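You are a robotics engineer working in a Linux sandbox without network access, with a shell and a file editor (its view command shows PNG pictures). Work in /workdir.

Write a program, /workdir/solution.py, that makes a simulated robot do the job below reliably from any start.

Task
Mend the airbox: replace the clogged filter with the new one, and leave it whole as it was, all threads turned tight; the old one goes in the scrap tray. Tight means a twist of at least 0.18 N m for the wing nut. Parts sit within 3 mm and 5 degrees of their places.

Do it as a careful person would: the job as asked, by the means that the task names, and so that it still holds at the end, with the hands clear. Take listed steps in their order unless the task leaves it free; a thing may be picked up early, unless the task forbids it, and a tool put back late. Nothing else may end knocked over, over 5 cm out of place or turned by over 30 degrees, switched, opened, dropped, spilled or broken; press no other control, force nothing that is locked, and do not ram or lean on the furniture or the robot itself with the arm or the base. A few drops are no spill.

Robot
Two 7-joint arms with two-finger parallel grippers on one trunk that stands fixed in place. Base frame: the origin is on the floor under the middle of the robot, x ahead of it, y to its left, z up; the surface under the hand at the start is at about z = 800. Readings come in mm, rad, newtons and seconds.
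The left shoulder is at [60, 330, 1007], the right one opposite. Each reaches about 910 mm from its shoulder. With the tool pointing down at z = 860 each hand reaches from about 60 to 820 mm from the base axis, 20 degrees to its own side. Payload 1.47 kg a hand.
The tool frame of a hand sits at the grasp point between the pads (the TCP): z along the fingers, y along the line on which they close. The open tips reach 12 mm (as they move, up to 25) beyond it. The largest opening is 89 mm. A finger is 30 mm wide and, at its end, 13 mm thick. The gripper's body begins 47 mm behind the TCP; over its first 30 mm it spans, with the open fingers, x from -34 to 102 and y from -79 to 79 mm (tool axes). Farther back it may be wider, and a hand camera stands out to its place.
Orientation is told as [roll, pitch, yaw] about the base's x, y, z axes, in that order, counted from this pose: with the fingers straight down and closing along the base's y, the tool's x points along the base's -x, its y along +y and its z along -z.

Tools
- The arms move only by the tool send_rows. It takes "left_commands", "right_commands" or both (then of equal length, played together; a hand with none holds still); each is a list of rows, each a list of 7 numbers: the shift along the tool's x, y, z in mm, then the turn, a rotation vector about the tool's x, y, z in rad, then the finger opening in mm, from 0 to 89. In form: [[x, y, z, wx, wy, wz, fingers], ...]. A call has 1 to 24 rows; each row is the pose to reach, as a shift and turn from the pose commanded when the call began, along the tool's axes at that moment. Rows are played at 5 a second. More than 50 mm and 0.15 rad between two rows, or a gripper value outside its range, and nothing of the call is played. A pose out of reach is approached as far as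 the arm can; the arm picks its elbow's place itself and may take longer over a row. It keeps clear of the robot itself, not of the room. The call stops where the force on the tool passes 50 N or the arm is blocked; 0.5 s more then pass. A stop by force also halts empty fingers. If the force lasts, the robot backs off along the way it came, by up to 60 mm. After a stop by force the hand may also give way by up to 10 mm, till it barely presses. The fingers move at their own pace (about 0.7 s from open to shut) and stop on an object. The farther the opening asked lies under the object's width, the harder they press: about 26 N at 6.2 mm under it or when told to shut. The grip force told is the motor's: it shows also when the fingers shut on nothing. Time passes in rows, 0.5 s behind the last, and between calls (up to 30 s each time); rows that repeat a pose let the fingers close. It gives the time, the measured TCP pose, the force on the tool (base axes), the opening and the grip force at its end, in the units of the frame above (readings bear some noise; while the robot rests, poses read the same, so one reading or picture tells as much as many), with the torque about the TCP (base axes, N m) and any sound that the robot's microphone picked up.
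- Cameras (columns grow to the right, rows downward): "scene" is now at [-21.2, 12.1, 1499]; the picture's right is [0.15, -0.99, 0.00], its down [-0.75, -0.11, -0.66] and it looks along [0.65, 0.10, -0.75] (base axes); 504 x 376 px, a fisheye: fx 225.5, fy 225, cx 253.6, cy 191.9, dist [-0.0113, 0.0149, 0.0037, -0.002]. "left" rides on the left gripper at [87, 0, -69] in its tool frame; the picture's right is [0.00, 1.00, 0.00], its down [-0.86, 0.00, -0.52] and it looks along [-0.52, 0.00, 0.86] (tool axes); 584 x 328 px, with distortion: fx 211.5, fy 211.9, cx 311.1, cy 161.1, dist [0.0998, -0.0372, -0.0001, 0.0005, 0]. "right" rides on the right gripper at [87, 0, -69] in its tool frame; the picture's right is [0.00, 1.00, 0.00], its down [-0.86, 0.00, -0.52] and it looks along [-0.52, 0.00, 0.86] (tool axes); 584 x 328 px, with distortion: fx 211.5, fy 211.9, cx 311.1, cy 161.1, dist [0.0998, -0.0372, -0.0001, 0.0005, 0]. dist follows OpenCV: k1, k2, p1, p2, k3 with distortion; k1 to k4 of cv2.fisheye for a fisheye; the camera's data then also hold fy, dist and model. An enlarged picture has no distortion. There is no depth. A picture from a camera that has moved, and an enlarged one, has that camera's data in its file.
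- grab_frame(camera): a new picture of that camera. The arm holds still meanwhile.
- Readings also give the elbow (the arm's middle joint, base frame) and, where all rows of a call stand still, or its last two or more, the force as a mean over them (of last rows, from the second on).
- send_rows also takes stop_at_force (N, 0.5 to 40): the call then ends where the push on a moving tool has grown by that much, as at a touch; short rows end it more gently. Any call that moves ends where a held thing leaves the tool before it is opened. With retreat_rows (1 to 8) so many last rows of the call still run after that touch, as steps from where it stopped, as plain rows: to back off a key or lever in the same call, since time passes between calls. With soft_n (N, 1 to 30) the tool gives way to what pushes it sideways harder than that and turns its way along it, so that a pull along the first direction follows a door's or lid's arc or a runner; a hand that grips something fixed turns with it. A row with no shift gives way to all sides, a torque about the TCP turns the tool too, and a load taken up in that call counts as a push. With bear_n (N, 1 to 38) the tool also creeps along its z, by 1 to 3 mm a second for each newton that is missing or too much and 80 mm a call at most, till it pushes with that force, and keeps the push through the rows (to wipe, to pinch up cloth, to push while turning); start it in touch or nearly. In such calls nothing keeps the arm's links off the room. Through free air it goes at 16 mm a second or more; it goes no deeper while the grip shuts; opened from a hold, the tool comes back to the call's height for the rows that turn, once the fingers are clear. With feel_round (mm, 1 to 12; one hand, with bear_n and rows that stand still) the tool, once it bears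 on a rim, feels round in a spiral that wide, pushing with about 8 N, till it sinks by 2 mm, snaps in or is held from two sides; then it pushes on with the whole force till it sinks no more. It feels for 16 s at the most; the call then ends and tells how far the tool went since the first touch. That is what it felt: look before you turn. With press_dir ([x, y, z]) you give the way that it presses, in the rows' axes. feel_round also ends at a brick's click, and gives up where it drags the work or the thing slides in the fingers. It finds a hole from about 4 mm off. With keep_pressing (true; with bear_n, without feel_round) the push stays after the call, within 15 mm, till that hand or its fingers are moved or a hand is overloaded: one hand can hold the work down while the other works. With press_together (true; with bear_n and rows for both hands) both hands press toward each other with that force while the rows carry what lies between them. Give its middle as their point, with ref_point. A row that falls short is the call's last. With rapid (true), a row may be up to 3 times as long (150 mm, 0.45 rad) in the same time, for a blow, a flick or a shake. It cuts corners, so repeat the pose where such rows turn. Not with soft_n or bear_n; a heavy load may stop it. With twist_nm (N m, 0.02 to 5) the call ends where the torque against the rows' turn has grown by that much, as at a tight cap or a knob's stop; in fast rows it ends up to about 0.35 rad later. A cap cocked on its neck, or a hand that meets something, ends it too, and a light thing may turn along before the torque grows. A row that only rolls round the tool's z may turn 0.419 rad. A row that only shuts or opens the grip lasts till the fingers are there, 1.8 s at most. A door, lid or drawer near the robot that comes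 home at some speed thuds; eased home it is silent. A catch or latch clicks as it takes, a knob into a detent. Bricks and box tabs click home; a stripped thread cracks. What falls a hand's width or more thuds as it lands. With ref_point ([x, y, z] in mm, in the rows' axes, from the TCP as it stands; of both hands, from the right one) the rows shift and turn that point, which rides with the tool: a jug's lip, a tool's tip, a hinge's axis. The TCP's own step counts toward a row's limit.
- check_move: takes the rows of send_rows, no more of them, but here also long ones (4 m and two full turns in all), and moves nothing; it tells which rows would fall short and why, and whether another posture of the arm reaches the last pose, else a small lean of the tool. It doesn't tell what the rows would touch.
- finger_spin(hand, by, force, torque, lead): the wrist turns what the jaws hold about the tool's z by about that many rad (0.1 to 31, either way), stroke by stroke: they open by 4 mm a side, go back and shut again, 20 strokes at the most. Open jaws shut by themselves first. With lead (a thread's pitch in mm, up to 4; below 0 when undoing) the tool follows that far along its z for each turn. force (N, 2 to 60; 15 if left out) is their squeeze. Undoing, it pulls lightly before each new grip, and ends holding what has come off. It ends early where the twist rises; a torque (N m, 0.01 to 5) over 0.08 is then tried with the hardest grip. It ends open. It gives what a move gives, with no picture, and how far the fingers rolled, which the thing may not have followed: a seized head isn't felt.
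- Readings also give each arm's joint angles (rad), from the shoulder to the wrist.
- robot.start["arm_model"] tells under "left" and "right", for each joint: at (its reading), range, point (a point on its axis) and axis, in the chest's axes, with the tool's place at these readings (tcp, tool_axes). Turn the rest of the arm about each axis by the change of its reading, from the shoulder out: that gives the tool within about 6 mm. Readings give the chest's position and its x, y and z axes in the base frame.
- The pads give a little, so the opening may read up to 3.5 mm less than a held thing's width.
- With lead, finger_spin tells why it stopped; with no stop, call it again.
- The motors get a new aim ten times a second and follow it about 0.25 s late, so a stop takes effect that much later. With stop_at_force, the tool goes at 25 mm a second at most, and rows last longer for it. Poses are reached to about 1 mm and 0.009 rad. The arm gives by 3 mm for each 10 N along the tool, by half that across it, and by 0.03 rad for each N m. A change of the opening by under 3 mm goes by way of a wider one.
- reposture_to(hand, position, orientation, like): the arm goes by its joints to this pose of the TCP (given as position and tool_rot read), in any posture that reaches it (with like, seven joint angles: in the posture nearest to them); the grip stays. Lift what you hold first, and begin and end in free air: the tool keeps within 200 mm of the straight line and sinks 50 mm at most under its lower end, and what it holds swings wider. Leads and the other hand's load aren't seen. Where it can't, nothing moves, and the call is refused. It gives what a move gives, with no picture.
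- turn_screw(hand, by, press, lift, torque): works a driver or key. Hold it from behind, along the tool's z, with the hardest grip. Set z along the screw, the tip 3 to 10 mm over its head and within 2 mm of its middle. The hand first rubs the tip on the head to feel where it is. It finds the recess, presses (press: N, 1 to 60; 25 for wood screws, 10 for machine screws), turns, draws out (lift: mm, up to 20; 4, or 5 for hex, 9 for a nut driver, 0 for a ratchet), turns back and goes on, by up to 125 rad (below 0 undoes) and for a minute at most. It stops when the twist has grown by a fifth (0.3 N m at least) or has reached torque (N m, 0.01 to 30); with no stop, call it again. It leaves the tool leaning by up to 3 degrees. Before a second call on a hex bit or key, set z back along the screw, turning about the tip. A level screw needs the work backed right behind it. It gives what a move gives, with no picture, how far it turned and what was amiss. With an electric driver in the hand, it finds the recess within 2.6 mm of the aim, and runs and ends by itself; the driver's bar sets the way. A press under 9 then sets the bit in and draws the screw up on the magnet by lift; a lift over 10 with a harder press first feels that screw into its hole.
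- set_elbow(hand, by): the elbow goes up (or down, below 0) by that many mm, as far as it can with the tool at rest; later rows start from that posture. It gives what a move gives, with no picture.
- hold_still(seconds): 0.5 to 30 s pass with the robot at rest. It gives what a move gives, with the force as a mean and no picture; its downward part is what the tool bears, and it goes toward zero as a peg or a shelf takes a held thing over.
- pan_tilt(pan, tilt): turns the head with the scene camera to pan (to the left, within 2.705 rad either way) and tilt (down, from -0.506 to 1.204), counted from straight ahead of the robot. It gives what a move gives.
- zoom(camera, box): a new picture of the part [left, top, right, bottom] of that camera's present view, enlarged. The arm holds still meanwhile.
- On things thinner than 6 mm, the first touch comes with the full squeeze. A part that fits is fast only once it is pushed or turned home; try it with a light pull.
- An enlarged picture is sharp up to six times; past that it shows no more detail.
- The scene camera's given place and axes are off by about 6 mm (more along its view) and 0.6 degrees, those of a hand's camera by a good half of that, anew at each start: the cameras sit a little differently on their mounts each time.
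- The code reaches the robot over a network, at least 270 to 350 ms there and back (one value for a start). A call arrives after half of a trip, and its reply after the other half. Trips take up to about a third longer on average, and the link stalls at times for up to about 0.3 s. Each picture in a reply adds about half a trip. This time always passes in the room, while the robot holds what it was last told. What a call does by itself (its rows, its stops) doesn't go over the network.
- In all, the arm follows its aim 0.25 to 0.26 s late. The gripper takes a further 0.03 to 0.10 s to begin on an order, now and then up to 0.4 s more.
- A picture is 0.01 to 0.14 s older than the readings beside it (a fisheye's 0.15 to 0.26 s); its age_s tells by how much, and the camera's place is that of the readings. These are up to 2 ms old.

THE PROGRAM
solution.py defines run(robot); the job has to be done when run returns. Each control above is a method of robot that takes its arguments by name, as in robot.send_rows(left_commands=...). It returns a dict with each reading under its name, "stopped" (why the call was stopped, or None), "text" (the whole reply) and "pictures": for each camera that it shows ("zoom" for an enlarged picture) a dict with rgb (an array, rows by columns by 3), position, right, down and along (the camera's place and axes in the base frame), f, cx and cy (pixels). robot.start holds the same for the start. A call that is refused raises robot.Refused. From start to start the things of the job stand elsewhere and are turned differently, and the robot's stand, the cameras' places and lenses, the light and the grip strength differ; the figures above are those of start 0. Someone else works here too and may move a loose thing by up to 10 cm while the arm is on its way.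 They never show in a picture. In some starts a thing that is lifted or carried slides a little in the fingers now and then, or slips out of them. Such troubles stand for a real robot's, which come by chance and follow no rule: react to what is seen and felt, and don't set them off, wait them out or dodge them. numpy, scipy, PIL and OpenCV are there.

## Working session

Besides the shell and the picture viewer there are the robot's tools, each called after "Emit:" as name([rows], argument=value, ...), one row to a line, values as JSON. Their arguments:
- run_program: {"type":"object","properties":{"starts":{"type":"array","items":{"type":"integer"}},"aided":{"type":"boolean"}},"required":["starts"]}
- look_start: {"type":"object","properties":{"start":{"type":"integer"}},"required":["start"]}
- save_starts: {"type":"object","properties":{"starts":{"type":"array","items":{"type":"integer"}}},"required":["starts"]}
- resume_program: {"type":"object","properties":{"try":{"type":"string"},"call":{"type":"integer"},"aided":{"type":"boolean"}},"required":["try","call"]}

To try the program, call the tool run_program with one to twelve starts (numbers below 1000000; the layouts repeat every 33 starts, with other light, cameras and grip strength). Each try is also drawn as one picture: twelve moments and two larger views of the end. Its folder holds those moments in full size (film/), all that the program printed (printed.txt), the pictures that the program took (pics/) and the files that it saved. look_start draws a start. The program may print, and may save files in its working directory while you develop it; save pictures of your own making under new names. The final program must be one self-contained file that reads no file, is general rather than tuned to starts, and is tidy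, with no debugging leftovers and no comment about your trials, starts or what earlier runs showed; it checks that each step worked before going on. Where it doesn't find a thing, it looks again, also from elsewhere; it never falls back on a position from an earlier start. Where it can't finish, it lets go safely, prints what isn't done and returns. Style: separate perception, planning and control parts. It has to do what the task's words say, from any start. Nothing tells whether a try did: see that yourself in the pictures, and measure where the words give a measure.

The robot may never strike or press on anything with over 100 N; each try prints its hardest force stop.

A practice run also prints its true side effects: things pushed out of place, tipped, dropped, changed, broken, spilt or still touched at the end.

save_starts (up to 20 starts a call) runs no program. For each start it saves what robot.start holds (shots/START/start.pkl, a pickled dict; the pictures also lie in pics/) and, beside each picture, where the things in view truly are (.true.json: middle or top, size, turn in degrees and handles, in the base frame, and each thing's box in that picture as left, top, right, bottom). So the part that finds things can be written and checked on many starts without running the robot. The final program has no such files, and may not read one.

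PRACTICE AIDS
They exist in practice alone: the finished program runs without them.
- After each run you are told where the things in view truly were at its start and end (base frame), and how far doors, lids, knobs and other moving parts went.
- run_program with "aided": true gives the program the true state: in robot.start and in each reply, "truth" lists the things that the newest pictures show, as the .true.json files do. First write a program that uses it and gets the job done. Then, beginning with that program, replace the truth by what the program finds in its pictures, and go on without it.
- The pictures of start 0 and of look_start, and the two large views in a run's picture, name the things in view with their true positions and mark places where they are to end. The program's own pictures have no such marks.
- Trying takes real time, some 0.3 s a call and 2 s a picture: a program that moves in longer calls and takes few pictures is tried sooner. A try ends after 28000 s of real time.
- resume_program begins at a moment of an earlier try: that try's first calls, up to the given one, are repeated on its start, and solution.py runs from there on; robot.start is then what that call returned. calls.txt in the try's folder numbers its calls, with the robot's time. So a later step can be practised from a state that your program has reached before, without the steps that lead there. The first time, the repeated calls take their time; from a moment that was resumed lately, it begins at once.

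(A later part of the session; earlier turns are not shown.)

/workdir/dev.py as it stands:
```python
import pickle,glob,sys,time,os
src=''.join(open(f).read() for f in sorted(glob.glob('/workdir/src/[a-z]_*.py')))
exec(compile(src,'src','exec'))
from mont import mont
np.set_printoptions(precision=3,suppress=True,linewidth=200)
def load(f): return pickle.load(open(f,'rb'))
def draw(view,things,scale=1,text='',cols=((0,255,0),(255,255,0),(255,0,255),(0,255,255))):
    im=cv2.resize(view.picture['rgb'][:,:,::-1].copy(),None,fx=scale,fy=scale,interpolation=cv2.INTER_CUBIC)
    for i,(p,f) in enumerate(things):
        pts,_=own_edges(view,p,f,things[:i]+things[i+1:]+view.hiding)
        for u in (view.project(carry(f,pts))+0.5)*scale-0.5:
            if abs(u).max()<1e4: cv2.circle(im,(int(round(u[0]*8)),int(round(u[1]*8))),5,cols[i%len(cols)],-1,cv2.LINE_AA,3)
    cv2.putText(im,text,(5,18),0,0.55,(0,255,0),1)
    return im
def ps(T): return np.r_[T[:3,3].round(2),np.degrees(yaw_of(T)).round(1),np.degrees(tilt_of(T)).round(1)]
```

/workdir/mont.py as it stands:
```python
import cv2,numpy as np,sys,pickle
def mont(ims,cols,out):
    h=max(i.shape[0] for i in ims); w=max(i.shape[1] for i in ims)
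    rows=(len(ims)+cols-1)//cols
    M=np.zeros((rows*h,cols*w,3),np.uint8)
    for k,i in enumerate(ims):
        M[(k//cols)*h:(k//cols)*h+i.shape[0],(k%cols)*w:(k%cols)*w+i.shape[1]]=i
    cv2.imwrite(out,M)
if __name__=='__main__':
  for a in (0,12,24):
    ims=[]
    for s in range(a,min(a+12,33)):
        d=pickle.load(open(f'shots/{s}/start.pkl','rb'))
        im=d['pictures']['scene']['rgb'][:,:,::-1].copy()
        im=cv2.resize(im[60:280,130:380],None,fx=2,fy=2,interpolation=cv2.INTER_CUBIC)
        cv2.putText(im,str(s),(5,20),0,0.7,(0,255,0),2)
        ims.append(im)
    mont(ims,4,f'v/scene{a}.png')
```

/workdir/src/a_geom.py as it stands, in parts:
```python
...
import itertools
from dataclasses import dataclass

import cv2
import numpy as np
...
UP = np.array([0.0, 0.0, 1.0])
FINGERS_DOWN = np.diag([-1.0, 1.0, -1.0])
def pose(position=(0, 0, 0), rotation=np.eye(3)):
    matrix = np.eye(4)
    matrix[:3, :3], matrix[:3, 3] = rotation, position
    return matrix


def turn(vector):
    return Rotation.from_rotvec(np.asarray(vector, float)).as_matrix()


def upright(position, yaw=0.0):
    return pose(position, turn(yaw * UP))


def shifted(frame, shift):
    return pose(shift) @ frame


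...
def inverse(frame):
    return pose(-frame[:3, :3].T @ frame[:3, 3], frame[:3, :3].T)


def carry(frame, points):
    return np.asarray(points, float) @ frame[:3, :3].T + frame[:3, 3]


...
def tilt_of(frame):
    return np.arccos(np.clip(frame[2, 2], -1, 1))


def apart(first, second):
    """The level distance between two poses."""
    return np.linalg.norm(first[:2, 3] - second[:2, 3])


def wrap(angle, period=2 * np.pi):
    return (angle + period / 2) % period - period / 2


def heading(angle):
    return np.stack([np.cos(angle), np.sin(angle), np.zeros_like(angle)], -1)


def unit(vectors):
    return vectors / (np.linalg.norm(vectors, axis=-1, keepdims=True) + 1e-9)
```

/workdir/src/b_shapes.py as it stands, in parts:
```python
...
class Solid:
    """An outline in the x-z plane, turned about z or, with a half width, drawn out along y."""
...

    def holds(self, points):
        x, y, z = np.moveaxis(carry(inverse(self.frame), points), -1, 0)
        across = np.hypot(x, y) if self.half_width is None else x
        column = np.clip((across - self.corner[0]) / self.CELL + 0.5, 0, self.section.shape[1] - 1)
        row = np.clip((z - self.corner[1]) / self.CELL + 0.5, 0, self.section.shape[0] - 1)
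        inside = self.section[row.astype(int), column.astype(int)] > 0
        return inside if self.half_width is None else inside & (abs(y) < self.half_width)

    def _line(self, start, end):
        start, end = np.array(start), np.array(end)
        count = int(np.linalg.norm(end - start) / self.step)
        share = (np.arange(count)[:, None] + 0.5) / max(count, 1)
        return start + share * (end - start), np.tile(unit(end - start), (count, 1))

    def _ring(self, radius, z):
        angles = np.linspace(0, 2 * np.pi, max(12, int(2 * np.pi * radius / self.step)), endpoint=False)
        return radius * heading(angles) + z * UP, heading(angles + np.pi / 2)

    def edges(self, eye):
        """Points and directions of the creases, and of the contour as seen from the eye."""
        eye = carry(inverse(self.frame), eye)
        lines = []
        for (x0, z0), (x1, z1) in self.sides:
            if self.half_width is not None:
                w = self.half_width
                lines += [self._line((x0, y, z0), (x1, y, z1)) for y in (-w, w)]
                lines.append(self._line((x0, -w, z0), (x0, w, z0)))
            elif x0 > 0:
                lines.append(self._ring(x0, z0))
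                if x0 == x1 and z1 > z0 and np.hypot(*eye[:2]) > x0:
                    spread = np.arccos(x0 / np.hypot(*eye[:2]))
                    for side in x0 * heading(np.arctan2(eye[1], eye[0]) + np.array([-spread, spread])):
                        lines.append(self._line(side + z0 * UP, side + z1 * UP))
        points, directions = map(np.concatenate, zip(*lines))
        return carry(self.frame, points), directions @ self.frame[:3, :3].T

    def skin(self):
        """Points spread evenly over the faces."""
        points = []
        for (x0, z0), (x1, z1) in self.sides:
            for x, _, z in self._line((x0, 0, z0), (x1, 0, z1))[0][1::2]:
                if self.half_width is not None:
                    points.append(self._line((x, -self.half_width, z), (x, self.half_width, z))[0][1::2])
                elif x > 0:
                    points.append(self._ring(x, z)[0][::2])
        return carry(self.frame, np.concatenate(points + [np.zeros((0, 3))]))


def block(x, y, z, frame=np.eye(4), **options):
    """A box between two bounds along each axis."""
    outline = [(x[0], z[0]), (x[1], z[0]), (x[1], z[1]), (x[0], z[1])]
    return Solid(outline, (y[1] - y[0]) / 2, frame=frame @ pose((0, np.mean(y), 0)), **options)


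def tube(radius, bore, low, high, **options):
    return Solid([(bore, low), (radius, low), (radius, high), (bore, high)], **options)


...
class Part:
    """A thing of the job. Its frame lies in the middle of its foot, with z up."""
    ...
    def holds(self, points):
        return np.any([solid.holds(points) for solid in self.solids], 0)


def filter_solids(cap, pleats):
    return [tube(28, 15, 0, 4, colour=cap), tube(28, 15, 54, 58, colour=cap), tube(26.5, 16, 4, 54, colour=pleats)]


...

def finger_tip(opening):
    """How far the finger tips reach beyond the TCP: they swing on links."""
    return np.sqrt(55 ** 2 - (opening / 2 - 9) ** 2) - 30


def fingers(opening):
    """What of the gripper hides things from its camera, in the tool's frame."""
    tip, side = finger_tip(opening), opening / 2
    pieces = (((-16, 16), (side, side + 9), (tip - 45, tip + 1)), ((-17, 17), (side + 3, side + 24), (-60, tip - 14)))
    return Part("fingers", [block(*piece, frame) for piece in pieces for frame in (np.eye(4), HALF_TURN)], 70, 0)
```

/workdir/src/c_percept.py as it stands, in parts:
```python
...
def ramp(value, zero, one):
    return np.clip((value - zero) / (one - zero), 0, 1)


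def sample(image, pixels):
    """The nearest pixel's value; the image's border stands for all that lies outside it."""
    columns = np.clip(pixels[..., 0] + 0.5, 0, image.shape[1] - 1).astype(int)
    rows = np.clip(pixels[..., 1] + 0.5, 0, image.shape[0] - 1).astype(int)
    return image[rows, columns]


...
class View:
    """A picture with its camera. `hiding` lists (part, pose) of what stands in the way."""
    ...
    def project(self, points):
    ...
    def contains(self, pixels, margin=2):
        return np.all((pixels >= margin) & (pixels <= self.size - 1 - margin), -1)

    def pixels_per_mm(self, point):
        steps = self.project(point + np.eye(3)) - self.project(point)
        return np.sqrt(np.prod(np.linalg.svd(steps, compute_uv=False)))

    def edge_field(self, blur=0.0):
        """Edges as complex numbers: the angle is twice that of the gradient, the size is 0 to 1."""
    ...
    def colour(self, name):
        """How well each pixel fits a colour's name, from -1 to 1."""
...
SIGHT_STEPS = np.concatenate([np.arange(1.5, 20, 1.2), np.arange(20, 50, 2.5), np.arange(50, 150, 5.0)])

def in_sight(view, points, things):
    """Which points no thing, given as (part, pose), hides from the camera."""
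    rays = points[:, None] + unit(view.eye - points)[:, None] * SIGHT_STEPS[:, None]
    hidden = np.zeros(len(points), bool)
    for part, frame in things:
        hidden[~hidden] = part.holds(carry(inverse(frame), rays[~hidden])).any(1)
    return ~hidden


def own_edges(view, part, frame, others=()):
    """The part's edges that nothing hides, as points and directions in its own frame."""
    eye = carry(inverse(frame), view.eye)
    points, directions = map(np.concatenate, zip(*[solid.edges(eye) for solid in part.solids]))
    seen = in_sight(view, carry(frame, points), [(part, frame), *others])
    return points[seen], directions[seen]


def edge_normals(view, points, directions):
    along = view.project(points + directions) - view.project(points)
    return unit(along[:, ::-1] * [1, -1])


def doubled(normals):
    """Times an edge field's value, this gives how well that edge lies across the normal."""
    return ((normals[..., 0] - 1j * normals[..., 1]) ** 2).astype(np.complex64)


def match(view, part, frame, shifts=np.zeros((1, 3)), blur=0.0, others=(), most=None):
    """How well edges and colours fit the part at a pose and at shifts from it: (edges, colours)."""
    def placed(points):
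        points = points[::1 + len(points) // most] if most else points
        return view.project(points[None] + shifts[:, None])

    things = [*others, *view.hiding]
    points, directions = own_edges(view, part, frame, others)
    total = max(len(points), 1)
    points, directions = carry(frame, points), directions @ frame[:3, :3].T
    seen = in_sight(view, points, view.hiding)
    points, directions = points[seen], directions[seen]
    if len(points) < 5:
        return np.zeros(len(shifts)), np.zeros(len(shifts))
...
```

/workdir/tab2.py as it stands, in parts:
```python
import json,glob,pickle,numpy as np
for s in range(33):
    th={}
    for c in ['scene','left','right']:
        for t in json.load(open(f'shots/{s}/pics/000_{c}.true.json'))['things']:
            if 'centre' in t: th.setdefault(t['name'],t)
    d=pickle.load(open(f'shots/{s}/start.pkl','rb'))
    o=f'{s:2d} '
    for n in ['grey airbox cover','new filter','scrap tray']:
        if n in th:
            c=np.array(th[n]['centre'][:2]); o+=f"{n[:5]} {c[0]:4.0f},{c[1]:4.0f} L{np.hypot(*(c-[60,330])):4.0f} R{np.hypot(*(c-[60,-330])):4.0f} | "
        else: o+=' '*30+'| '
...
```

View /workdir/v/a.png

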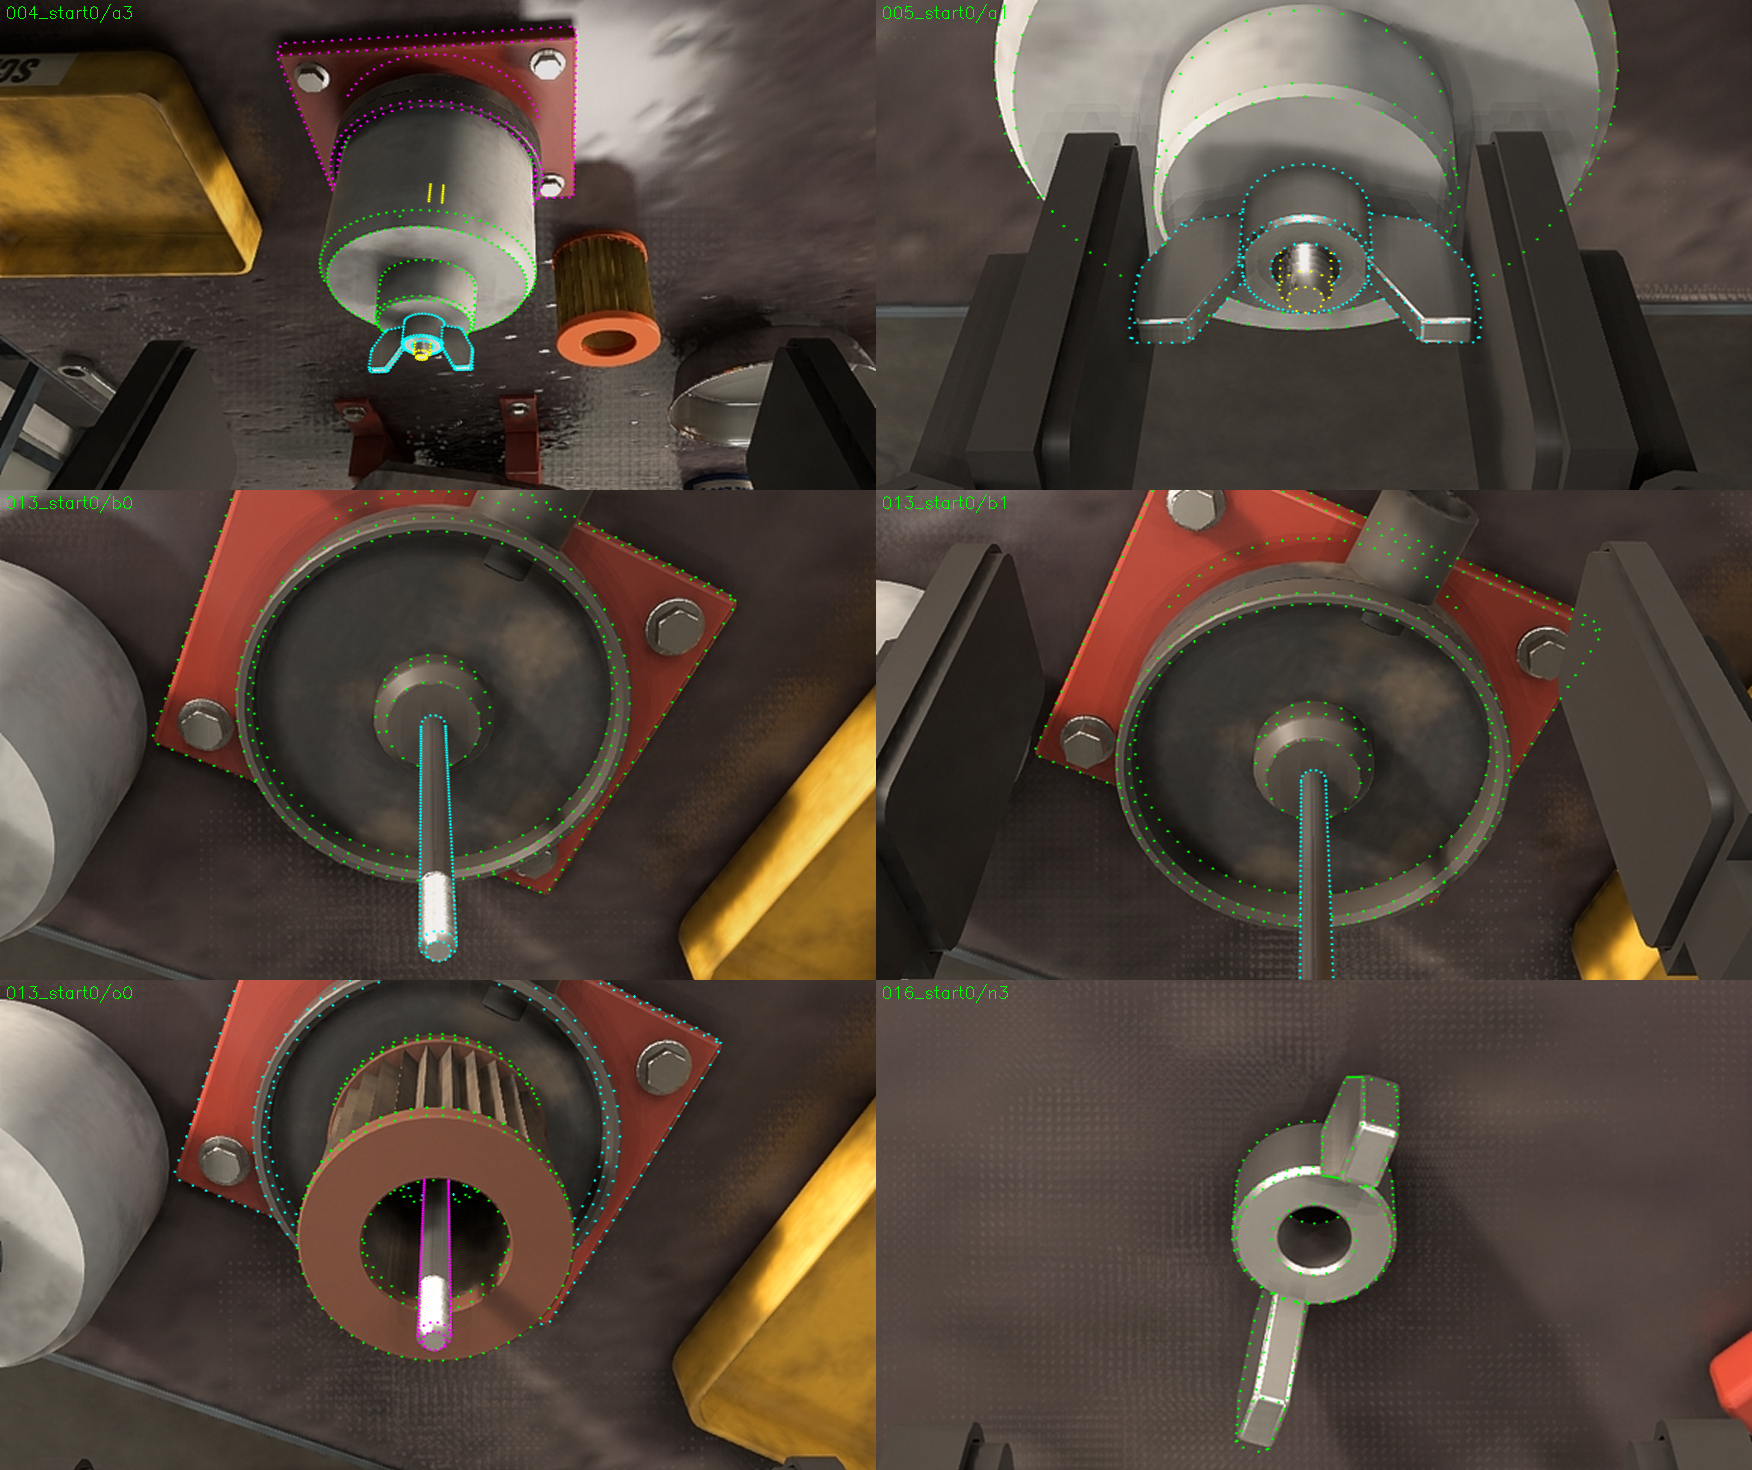

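```bash
cd /workdir/src && python3 - <<'EOF'
s=open('b_shapes.py').read()
a=s.index('def filter_solids'); b=s.index('def finger_tip')
s=s[:a]+'''def filter_solids(pleats):
    return [tube(28, 15, 0, 4.2, colour="red"), tube(28, 15, 53.8, 58, colour="red"),
            tube(27.5, 16, 4.2, 53.8, colour=pleats)]


def assembly(name, *pieces):
    """One part made of (part, height of its foot) on a common axis; the first one gives its width."""
    solids = [solid.moved(pose(z * UP)) for part, z in pieces for solid in part.solids]
    return Part(name, solids, pieces[0][0].radius, max(part.height + z for part, z in pieces),
                max(part.period for part, _ in pieces))


HALF_TURN = upright((0, 0, 0), np.pi)
WING = Solid([(7, 1.6), (13.9, 2.9), (18.3, 10.7), (18.3, 18), (12.2, 18), (7, 9.3)], 1.5, step=1.2)
HUB = Solid([(3.9, 0), (7.5, 0), (7.5, 8.5), (7.1, 9), (3.9, 9)], colour="grey", step=1.2)
NUT = Part("wing nut", [HUB, WING, WING.moved(HALF_TURN)], 19, 18, np.pi)
COVER = Part("cover", [Solid([(3.9, 0), (41.8, 0), (41.8, 56.4), (38.4, 60.9), (18.3, 60.9), (18.3, 75.8), (17.1, 77),
                              (3.9, 77)], colour="grey")], 42, 77)
NEW_FILTER = Part("new filter", filter_solids("yellow"), 28, 58)
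OLD_FILTER = Part("clogged filter", filter_solids(None), 28, 58)
STUD = Part("stud", [Solid([(0, 40), (2.9, 40), (2.9, 120.3), (1.9, 121.6), (0, 121.6)], step=1.2)], 3, 122)
BASE = Part("airbox", [block((-62, 62), (-50, 50), (0, 8), colour="red", step=4),
                       Solid([(0, 18), (46.2, 18), (46.2, 36.5), (43.5, 36.5), (43.5, 30), (0, 30)], step=4)],
            80, 37, np.pi)
TRAY = Part("scrap tray", [block((-69, 69), (-59, 59), (0, 4), colour="yellow", step=8)]
            + [block(x, y, (0, 30), frame, colour="yellow", step=8) for frame in (np.eye(4), HALF_TURN)
               for x, y in (((70, 75), (-60, 60)), ((-70, 70), (60, 65)))], 99, 30, np.pi)

FILTER_SEAT, COVER_SEAT, NUT_SEAT = 30.0, 31.0, 108.0       # heights of their feet above the bench
NUT_LOOSE = 114.0                                           # where the nut rests on the thread's start
OPEN_BOX = assembly("airbox", (BASE, 0), (STUD, 0))
CLOSED_BOX = assembly("airbox", (BASE, 0), (STUD, 0), (COVER, COVER_SEAT))


'''+s[b:]
s=s.replace('''    def holds(self, points):
        x, y, z''','''    def moved(self, frame):
        return Solid(self.outline, self.half_width, self.colour, frame @ self.frame, self.step)

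    def holds(self, points):
        x, y, z''')
s=s.replace('''    def skin(self):''','''    @cached_property
    def skin(self):''')
s=s.replace('''        return np.any([solid.holds(points) for solid in self.solids], 0)
''','''        inside = np.zeros(points.shape[:-1], bool)
        near = (np.hypot(points[..., 0], points[..., 1]) < self.radius + 2) & (points[..., 2] < self.height + 1)
        inside[near] = np.any([solid.holds(points[near]) for solid in self.solids], 0)
        return inside

    def edges(self, eye):
        return map(np.concatenate, zip(*[solid.edges(eye) for solid in self.solids]))

    def skins(self):
        """(colour's name, points of that colour)"""
        return [(name, np.concatenate([solid.skin for solid in self.solids if solid.colour == name]))
                for name in sorted({solid.colour for solid in self.solids} - {None})]
''')
s=s.replace('''for frame in (np.eye(4), HALF_TURN)], 70, 0)''','''for frame in (np.eye(4), HALF_TURN)], 75, 26)''')
s=s.replace('''    def edges(self, eye):
        """Points and directions of the creases, and of the contour as seen from the eye."""
        eye = carry(inverse(self.frame), eye)
        lines = []
        for (x0, z0), (x1, z1) in self.sides:
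            if self.half_width is not None:
                w = self.half_width
                lines += [self._line((x0, y, z0), (x1, y, z1)) for y in (-w, w)]
                lines.append(self._line((x0, -w, z0), (x0, w, z0)))
            elif x0 > 0:
                lines.append(self._ring(x0, z0))
                if x0 == x1 and z1 > z0 and np.hypot(*eye[:2]) > x0:
                    spread = np.arccos(x0 / np.hypot(*eye[:2]))
                    for side in x0 * heading(np.arctan2(eye[1], eye[0]) + np.array([-spread, spread])):
                        lines.append(self._line(side + z0 * UP, side + z1 * UP))
''','''    @cached_property
    def _creases(self):
        lines, w = [], self.half_width
        for (x0, z0), (x1, z1) in self.sides:
            if w is not None:
                lines += [self._line((x0, y, z0), (x1, y, z1)) for y in (-w, w)]
                lines.append(self._line((x0, -w, z0), (x0, w, z0)))
            elif x0 > 0:
                lines.append(self._ring(x0, z0))
        return lines

    def edges(self, eye):
        """Points and directions of the creases, and of the contour as seen from the eye."""
        eye = carry(inverse(self.frame), eye)
        lines, distance = list(self._creases), np.hypot(*eye[:2])
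        for (x0, z0), (x1, z1) in self.sides:
            if self.half_width is None and x0 == x1 and z1 > z0 and distance > x0:
                angles = np.arctan2(eye[1], eye[0]) + np.arccos(x0 / distance) * np.array([-1, 1])
                lines += [self._line(side + z0 * UP, side + z1 * UP) for side in x0 * heading(angles)]
''')
open('b_shapes.py','w').write(s)
s=open('a_geom.py').read()
s=s.replace('from dataclasses import dataclass\n','from dataclasses import dataclass\nfrom functools import cached_property\n')
open('a_geom.py','w').write(s)
s=open('c_percept.py').read()
s=s[:s.index('def in_sight')]+'''def in_sight(view, points, things):
    """Which points no thing, given as (part, pose), hides from the camera."""
    rays = points[:, None] + unit(view.eye - points)[:, None] * SIGHT_STEPS[:, None]
    hidden = np.zeros(len(points), bool)
    for part, frame in things:
        hidden[~hidden] = part.holds(carry(inverse(frame), rays[~hidden])).any(1)
    return ~hidden


def visible_edges(view, part, frame, others=(), most=None):
    """Points and directions of the part's edges that face the camera, and which of them nothing hides."""
    points, directions = part.edges(carry(inverse(frame), view.eye))
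    every = 1 + len(points) // (2 * most) if most else 1
    points, directions = carry(frame, points[::every]), directions[::every] @ frame[:3, :3].T
    facing = in_sight(view, points, [(part, frame)])
    points, directions = points[facing], directions[facing]
    return points, directions, in_sight(view, points, [*others, *view.hiding])


def edge_normals(view, points, directions):
    along = view.project(points + directions) - view.project(points)
    return unit(along[:, ::-1] * [1, -1])


def doubled(normals):
    """Times an edge field's value, this gives how well that edge lies across the normal."""
    return ((normals[..., 0] - 1j * normals[..., 1]) ** 2).astype(np.complex64)


def match(view, part, frame, others=(), shifts=np.zeros((1, 3)), blur=0.0, most=None):
    """How well edges and colours fit the part at a pose, and at shifts from it; each up to 1.

    What is hidden doesn't count, as long as a third of the part shows.
    """
    def mean(image, points, seen, factor=1.0):
        pixels = view.project(points[seen] + shifts[:, None])
        shown = np.maximum(view.contains(pixels).sum(1), len(points) / 3 + 1)
        return (sample(image, pixels) * factor).real.sum(1) / shown

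    points, directions, seen = visible_edges(view, part, frame, others, most)
    edges = mean(view.edge_field(blur), points, seen, doubled(edge_normals(view, points[seen], directions[seen])))
    colours = []
    for name, skin in part.skins():
        skin = carry(frame, skin[::1 + len(skin) // (most or 400)])
        skin = skin[in_sight(view, skin, [(part, frame)])]
        colours.append(mean(view.colour(name), skin, in_sight(view, skin, [*others, *view.hiding])))
    return edges, np.mean(colours, 0) if colours else np.ones(len(shifts))


def likeness(view, part, frame, others=(), **options):
    edges, colours = match(view, part, frame, others, **options)
    return np.maximum(edges, 0) * ramp(colours, -0.6, 0.6)


def refine(views, part, frame, slack, others=(), reach=3.0):
    """Moves a pose till the part's edges lie on those of the pictures.

    slack tells how far the pose may be off: along x, y, z (mm) and about them (rad).
    reach (mm) is how far from an expected edge a real one is sought at first.
    """
    slack = np.maximum(np.asarray(slack, float), 1e-6)
    pivot = carry(frame, part.height / 2 * UP)
    change = np.zeros(6)

    def moved():
        return pose(pivot + change[:3], turn(change[3:])) @ shifted(frame, -pivot)

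    for width in np.geomspace(reach, 0.25, 6):
        before = moved()
        outlines = [visible_edges(view, part, before, others) for view in views]
        for _ in range(5):
            since = moved() @ inverse(before)
            normal_matrix, right_side = np.diag(slack ** -2.0), -change / slack ** 2
            for view, (points, directions, seen) in zip(views, outlines):
                points, directions = carry(since, points[seen]), directions[seen] @ since[:3, :3].T
                pixels, normals = view.project(points), edge_normals(view, points, directions)
                miss, weight = nearest_edges(view, pixels, normals, max(width * view.pixels_per_mm(pivot), 1.0))
                slope = np.stack([np.sum((view.project(points + axis) - pixels) * normals, 1) for axis in np.eye(3)], 1)
                slope = np.hstack([slope, np.cross(points - pivot - change[:3], slope)])
                normal_matrix += slope.T @ (slope * weight[:, None])
                right_side += slope.T @ (weight * miss)
            change += np.linalg.solve(normal_matrix, right_side)
    return moved()


def nearest_edges(view, pixels, normals, spread):
    """How far along each normal the picture has an edge, in pixels, and the weight that this deserves."""
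    offsets = np.linspace(-2.5, 2.5, 2 * int(2.5 * spread) + 5) * spread
    probes = pixels[:, None] + normals[:, None] * offsets[:, None]
    field = map_coordinates(view.edge_field(), [probes[..., 1], probes[..., 0]], order=1)
    support = np.maximum((field * doubled(normals)[:, None]).real, 0) ** 2 * np.exp(-0.5 * (offsets / spread) ** 2)
    weight = support.max(1, initial=0) * view.contains(pixels, spread) / (2 * spread) ** 2
    return support @ offsets / (support.sum(1) + 1e-6), weight


@dataclass
class Sighting:
    frame: np.ndarray
    score: float


def has_colour(view, part, centre, reach):
    """Whether the part's colours show near a place, as much as a part there would give."""
    steps = np.arange(-reach, reach + 1, 4.0)
    pixels = view.project(centre + np.stack(np.meshgrid(steps, steps, [0, part.height]), -1))
    return all(np.sum(sample(view.colour(name), pixels) > 0) * 16 > 0.15 * part.radius ** 2 for name, _ in part.skins())


def search(view, part, rest, reach, others=(), count=3):
    """The likeliest places of a part that rests as in the pose `rest`, within `reach` of that pose."""
    scale = view.pixels_per_mm(rest[:3, 3])
    step = max(part.radius / 9, min(1.2 / scale, 6.0))
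    period = 2 * np.pi if tilt_of(rest) % np.pi > 0.1 else part.period
    yaws = np.linspace(0, period, 1 + int(period * part.radius / (1.6 * step)), endpoint=False)
    tiles = int(np.ceil(7 * reach / np.linalg.norm(view.eye - rest[:3, 3])))
    half = reach / tiles
    steps = np.linspace(-half, half, 2 * int(half / step) + 3)
    shifts = np.stack(np.meshgrid(steps, steps, [0]), -1).reshape(-1, 3)
    found = []
    for x, y in itertools.product(np.linspace(half - reach, reach - half, tiles), repeat=2):
        centre = rest[:3, 3] + (x, y, 0)
        if not has_colour(view, part, centre, half + part.radius):
            continue
        for yaw in yaws:
            frame = pose(centre, turn(yaw * UP) @ rest[:3, :3])
            scores = likeness(view, part, frame, shifts=shifts, blur=0.5 * step * view.pixels_per_mm(centre), most=150)
            found.append(Sighting(shifted(frame, shifts[scores.argmax()]), scores.max()))
    best = []
    for sighting in sorted(found, key=lambda sighting: -sighting.score):
        if len(best) < count and all(apart(sighting.frame, other.frame) > part.radius / 2 for other in best):
            best.append(sighting)
    for sighting in best:
        sighting.frame = refine([view], part, sighting.frame, (9, 9, 3, 0, 0, 0.2 * bool(period)), others, step)
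        sighting.score = likeness(view, part, sighting.frame, others)[0]
    return sorted(best, key=lambda sighting: -sighting.score)


'''
open('c_percept.py','w').write(s)
EOF
cd /workdir && python3 - <<'EOF'
s=open('dev.py').read()
s=s.replace("pts,_=own_edges(view,p,f,things[:i]+things[i+1:]+view.hiding)","pts,_,seen=visible_edges(view,p,f,things[:i]+things[i+1:])").replace("view.project(carry(f,pts))","view.project(pts[seen])")
s+='''
import json
def rpy(r): return Rotation.from_euler('xyz',r).as_matrix()@FINGERS_DOWN
def shot(s):
    d=load(f'/workdir/shots/{s}/start.pkl'); th={}
    for c in ['scene','left','right']:
        for t in json.load(open(f'/workdir/shots/{s}/pics/000_{c}.true.json'))['things']:
            if 'centre' in t: th.setdefault(t['name'],t)
    V=[View(d['pictures']['scene'])]+[View(d['pictures'][h],hiding=[(fingers(89),pose(d[h+'_position'],rpy(d[h+'_tool_rot'])))]) for h in('left','right')]
    return d,V,th
'''
open('dev.py','w').write(s)
EOF
cat > t4.py <<'EOF'
from dev import *
from multiprocessing import Pool
def f(s):
    d,V,th=shot(s); out=f'{s:2d} '; t=time.time()
    for p,n in((CLOSED_BOX,'grey airbox cover'),(NEW_FILTER,'new filter'),(TRAY,'scrap tray')):
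        out+='| '
        for v in V:
            r=search(v,p,upright((550,100,800)),500)
            if n not in th: out+='?%.2f(%d,%d) '%(r[0].score,*r[0].frame[:2,3]) if r else '? '; continue
            e=[np.linalg.norm(x.frame[:2,3]-th[n]['centre'][:2]) for x in r]
            good=max([x.score for x,k in zip(r,e) if k<30],default=0); bad=max([x.score for x,k in zip(r,e) if k>=30],default=0)
            out+='%2d/%2d%s '%(good*100,bad*100,'!' if bad>good else ' ')
    return out+'%.0fs'%(time.time()-t)
if __name__=='__main__':
    for o in Pool(2).imap(f,range(int(sys.argv[1]),int(sys.argv[2]))): print(o,flush=True)
EOF
export OMP_NUM_THREADS=1 OPENBLAS_NUM_THREADS=1; time python3 t4.py 0 33
```

```text
 0 | 59/17  41/17  63/16  | 36/11  42/15  73/14  | 62/17  76/13  67/ 8  56s
 1 | 60/23  48/16  67/21  | 69/ 8  73/ 7  77/ 7  | 69/11  73/42  74/11  58s
 2 | 58/16  35/18  62/14  | 58/ 9  74/ 9   3/ 7! | 62/21  67/35  76/11  49s
 3 | 63/16  36/18  50/16  |  0/62! 72/ 8  75/11  | 66/15  67/34  71/13  50s
 4 | 40/21  38/20  59/25  | 50/ 9  70/ 3  35/10  | ?0.54(612,162) ?0.52(613,162) ?0.65(607,160) 42s
 5 | 49/14  62/20  63/17  | 60/11  46/13  51/ 9  | 78/ 0  62/19  74/13  44s
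 6 | 59/12  41/17  35/14  | 68/16  62/ 9   0/12! | 74/14  77/20  66/16  43s
 7 | 57/20  41/14  63/18  | 24/16  63/12  77/15  | 64/10  58/ 6  70/34  52s
 8 | 59/15  51/21  66/21  | 56/18  69/12   0/11! | 74/ 9  65/ 8  76/ 4  48s
 9 | 58/15  50/12  52/20  |  0/41! 30/ 9   0/12! | 59/ 0  57/ 9  74/12  43s
10 | 56/16  56/19  61/23  | 47/12  65/15  61/11  | 56/17  75/49  70/ 1  45s
11 | 40/15  44/18  45/17  | 55/ 8  64/18   6/ 6! | 68/ 2  60/24  72/17  44s
12 | 52/24  62/13  64/14  | 63/ 8  66/11  77/10  | 65/ 6  61/23  73/17  57s
13 | 58/15  50/13  57/17  | 52/11  71/ 5   0/11! | 74/15  42/ 7  78/13  44s
14 | 58/17  37/14  64/11  | 50/ 9  67/11   0/16! | 64/10  77/14  68/11  61s
15 | 59/12  34/16  36/24  | 46/11  78/12   0/16! | 55/16  70/16  64/19  59s
16 | 58/18  42/15  58/11  | 62/ 8  64/11   0/13! | 66/12  60/12  73/ 4  50s
17 | 56/15  42/13  41/21  | 62/13  79/ 6  13/12  | 71/ 4  66/16  74/19  54s
18 | 57/11  30/17  48/18  | 54/10  71/12   0/ 7! | 67/ 1  75/ 7  68/35  48s
19 | 58/15  47/18  54/19  | 62/11  43/16  69/ 9  | 73/ 6  66/10  73/13  55s
20 | 56/13  34/13  64/23  | 53/ 6  76/ 3  27/11  | 74/ 4  75/28  75/ 8  58s
21 | 55/12  54/18  54/16  | 52/ 9  59/17   0/ 9! | 65/ 1  75/ 9  74/12  51s
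Still running in the background as job /tmp/bash_jobs.1000/5db7fe10a0a2 (pid 2595).
```

```bash
cd /workdir && sleep 240; tail -15 /tmp/bash_jobs.1000/5db7fe10a0a2/stdout | tail -11; cat > t5.py <<'EOF'
from dev import *
for s in (3,9):
    d,V,th=shot(s)
    r=search(V[0],NEW_FILTER,upright((550,100,800)),500)
    print(th['new filter']['centre'],[(ps(x.frame),x.score) for x in r])
    r=search(V[0],CLOSED_BOX,upright((550,100,800)),200)
    print(th['grey airbox cover']['centre'],[(ps(x.frame),x.score) for x in r])
EOF
python3 t5.py
```

```text
22 | 57/14  25/12  64/ 9  | 61/10  78/15   0/10! | ?0.77(548,-268) ?0.68(541,-283) ?0.70(532,-277) 51s
23 | 58/18  56/18  49/17  | 39/ 7  59/14   0/14! | 63/19  66/26  67/41  55s
24 | 55/13  42/21  52/16  | 56/11  45/ 3  69/ 9  | 73/ 6  24/ 7  72/10  42s
25 | 59/14  49/17  62/15  | 56/10  71/ 7   6/ 6  | 59/ 5  67/11  63/ 4  44s
26 | 57/22  51/18  49/22  | 59/13  73/14   0/ 9! | 58/21  77/21  66/18  44s
27 | 43/25  57/18  64/15  | 62/ 9  57/13  49/11  | 75/ 3  59/ 7  69/17  50s
28 | 46/23  39/11  67/11  | 68/ 5  81/ 5   0/ 9! | ?0.77(517,-296) ?0.68(522,-301) ?0.71(525,-301) 36s
29 | 59/14  43/17  46/17  | 22/11  81/ 5  47/11  | 74/16  60/29  66/10  44s
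30 | 60/15  45/18  54/22  | 46/14  67/ 6   0/14! | ?0.78(573,-165) ?0.67(573,-151) ?0.68(576,-160) 35s
31 | 57/12  43/15  51/17  | 28/13  60/ 3  62/ 6  | 63/15  72/ 7  69/18  41s
32 | 58/21  60/16  65/23  | 58/12  45/10   0/14! | 73/ 6  59/ 9  66/13  49s
[743.0, 217.0, 829.0] [(array([771.9 , 237.63, 800.03,   0.  ,   0.  ]), np.float64(0.6227985669277534)), (array([558.27, -38.89, 799.83,  -0.  ,   0.  ]), np.float64(0.1183958872870222)), (array([514.18, -46.17, 799.88,  -0.  ,   0.  ]), np.float64(0.11323064130721876))]
[615.0, 92.0, 870.0] [(array([636.6 , 109.25, 800.97,  45.3 ,   0.  ]), np.float64(0.630436359065594)), (array([ 370.02, -107.05,  799.94,  100.4 ,    0.  ]), np.float64(0.12157142668192272)), (array([558.49, 180.38, 800.59,  65.6 ,   0.  ]), np.float64(0.03280076510143234))]
[734.0, 241.0, 829.0] [(array([759.19, 263.24, 800.03,   0.  ,   0.  ]), np.float64(0.4107667543824607)), (array([557.67, -16.81, 800.04,   0.  ,   0.  ]), np.float64(0.1386908978487538)), (array([543.37, -71.05, 800.02,   0.  ,   0.  ]), np.float64(0.13197663917361196))]
[651.0, 127.0, 870.0] [(array([667.68, 144.78, 801.06,  46.8 ,   0.  ]), np.float64(0.5816032758526963)), (array([673.06, -90.25, 799.95,  78.6 ,   0.  ]), np.float64(0.07470103171883105)), (array([684.98, -25.42, 799.66,  84.7 ,   0.  ]), np.float64(0.06265490416400908))]
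```

```bash
cd /workdir && cat > t6.py <<'EOF'
from dev import *
from multiprocessing import Pool
ANG=np.radians(np.arange(0,360,1.5)); OFF=np.arange(70,330,3.0); AL=np.arange(-195,200,10.0)
def lines(v,c):
    out,along=heading(ANG),heading(ANG+np.pi/2)
    P=c+out[:,None,None]*OFF[:,None,None]+along[:,None,None]*AL[:,None]
    u=v.project(P); n=unit((v.project(P+along[:,None,None])-u)[...,::-1]*[1,-1])
    r=(sample(v.edge_field(1.0),u)*doubled(n)).real
    return r.reshape(len(ANG),len(OFF),4,-1).mean(-1)
def f(s):
    d,V,th=shot(s); t=th['grey airbox cover']; c=np.array([*t['centre'][:2],800.]); a=np.radians(t['yaw']-90)
    R=[lines(v,c) for v in V[1:]]
    S=np.sort(np.max([maximum_filter(r,(3,5,1),mode='wrap') for r in R],0),-1)
    o=f'{s:2d} '
    for S in [np.sort(r,-1)[...,:3].mean(-1) for r in R]:
        near=(abs(wrap(ANG-a))<0.3)[:,None]&(OFF>90)&(OFF<200)
        i,j=np.unravel_index(np.argmax(S*near),S.shape); o+='| true %.2f (%.1f,%d) '%(S[i,j],np.degrees(wrap(ANG[i]-a)),OFF[j])
        i,j=np.unravel_index(np.argmax(S*~(abs(wrap(ANG-a))<0.3)[:,None]),S.shape); o+='other %.2f (%4d,%d) '%(S[i,j],np.degrees(wrap(ANG[i]-a)),OFF[j])
    return o
if __name__=='__main__':
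    for o in Pool(2).imap(f,range(33)): print(o,flush=True)
EOF
export OMP_NUM_THREADS=1 OPENBLAS_NUM_THREADS=1; time python3 t6.py
```

```text
 0 | true 1.00 (0.0,136) other 0.37 (  19,124) | true 0.92 (0.0,145) other 0.27 (-175,79) 
 1 | true 0.97 (0.0,139) other 0.40 ( 154,220) | true 0.85 (1.5,139) other 0.26 (-100,166) 
 2 | true 0.99 (0.0,142) other 0.36 (  18,112) | true 0.81 (0.0,136) other 0.23 ( 170,136) 
 3 | true 0.98 (0.0,145) other 0.41 (  18,130) | true 0.92 (0.0,130) other 0.35 ( -43,307) 
 4 | true 0.93 (0.0,139) other 0.50 (-180,127) | true 0.99 (0.0,142) other 0.31 ( 139,109) 
 5 | true 0.91 (0.0,139) other 0.37 (-180,106) | true 0.74 (0.0,130) other 0.34 (-165,112) 
 6 | true 0.99 (0.0,139) other 0.47 ( 101,145) | true 0.87 (0.0,142) other 0.34 ( 108,277) 
 7 | true 0.77 (0.0,136) other 0.26 ( 165,124) | true 0.24 (6.0,148) other 0.45 ( 126,235) 
 8 | true 1.00 (0.0,145) other 0.47 ( 175,133) | true 0.91 (1.5,127) other 0.27 (-156,283) 
 9 | true 1.00 (0.0,142) other 0.43 ( 172,139) | true 0.89 (0.0,139) other 0.37 ( -18,91) 
10 | true 0.96 (0.0,145) other 0.35 (  24,76) | true 0.96 (0.0,133) other 0.29 ( 175,163) 
11 | true 0.98 (0.0,142) other 0.47 (  18,118) | true 0.96 (0.0,139) other 0.23 (  79,70) 
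12 | true 0.01 (16.5,91) other 0.26 ( 144,202) | true 0.03 (13.5,103) other 0.28 (  61,70) 
13 | true 1.00 (0.0,145) other 0.38 (  18,118) | true 0.86 (1.5,133) other 0.21 (  22,73) 
14 | true 0.99 (0.0,139) other 0.47 (  18,136) | true 0.91 (0.0,130) other 0.26 ( 175,85) 
15 | true 0.96 (0.0,139) other 0.36 (  21,76) | true 0.96 (1.5,133) other 0.29 ( 169,133) 
16 | true 0.95 (0.0,139) other 0.34 (  21,76) | true 0.94 (0.0,133) other 0.34 ( -36,319) 
17 | true 1.00 (0.0,139) other 0.43 ( -21,109) | true 0.94 (0.0,136) other 0.23 ( -19,118) 
18 | true 1.00 (0.0,145) other 0.41 (  19,133) | true 0.90 (1.5,127) other 0.27 (-156,289) 
19 | true 1.00 (0.0,142) other 0.37 (-178,193) | true 0.88 (0.0,127) other 0.22 ( 117,127) 
20 | true 1.00 (0.0,139) other 0.29 ( 148,238) | true 0.87 (0.0,139) other 0.24 ( 156,265) 
21 | true 0.99 (0.0,142) other 0.38 (  22,76) | true 0.98 (0.0,142) other 0.26 ( 111,304) 
22 | true 1.00 (0.0,139) other 0.29 (  19,103) | true 0.96 (0.0,142) other 0.31 ( -18,112) 
23 | true 0.94 (0.0,136) other 0.33 (  22,70) | true 0.89 (0.0,142) other 0.25 (  28,76) 
24 | true 1.00 (0.0,145) other 0.52 ( 129,130) | true 0.88 (1.5,130) other 0.48 ( 140,103) 
25 | true 0.97 (0.0,136) other 0.32 (-169,145) | true 0.94 (0.0,136) other 0.26 ( 151,256) 
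26 | true 0.97 (0.0,133) other 0.37 (  98,133) | true 0.98 (0.0,136) other 0.29 ( 169,133) 
27 | true 0.74 (0.0,139) other 0.31 ( 167,244) | true 0.69 (1.5,136) other 0.27 (-180,79) 
28 | true 0.99 (0.0,139) other 0.34 ( 147,124) | true 0.75 (-1.5,136) other 0.34 ( 151,253) 
29 | true 0.99 (0.0,136) other 0.39 (  18,127) | true 0.88 (1.5,127) other 0.25 (-178,160) 
30 | true 1.00 (0.0,148) other 0.37 (  19,118) | true 0.92 (1.5,139) other 0.26 (-176,163) 
31 | true 0.98 (0.0,145) other 0.38 (  21,85) | true 0.92 (1.5,130) other 0.30 ( 175,85) 
32 | true 0.01 (10.5,103) other 0.30 ( 156,211) | true 0.02 (7.5,91) other 0.30 (  81,70) 
real	0m15.618s
user	0m24.604s
sys	0m4.963s
```

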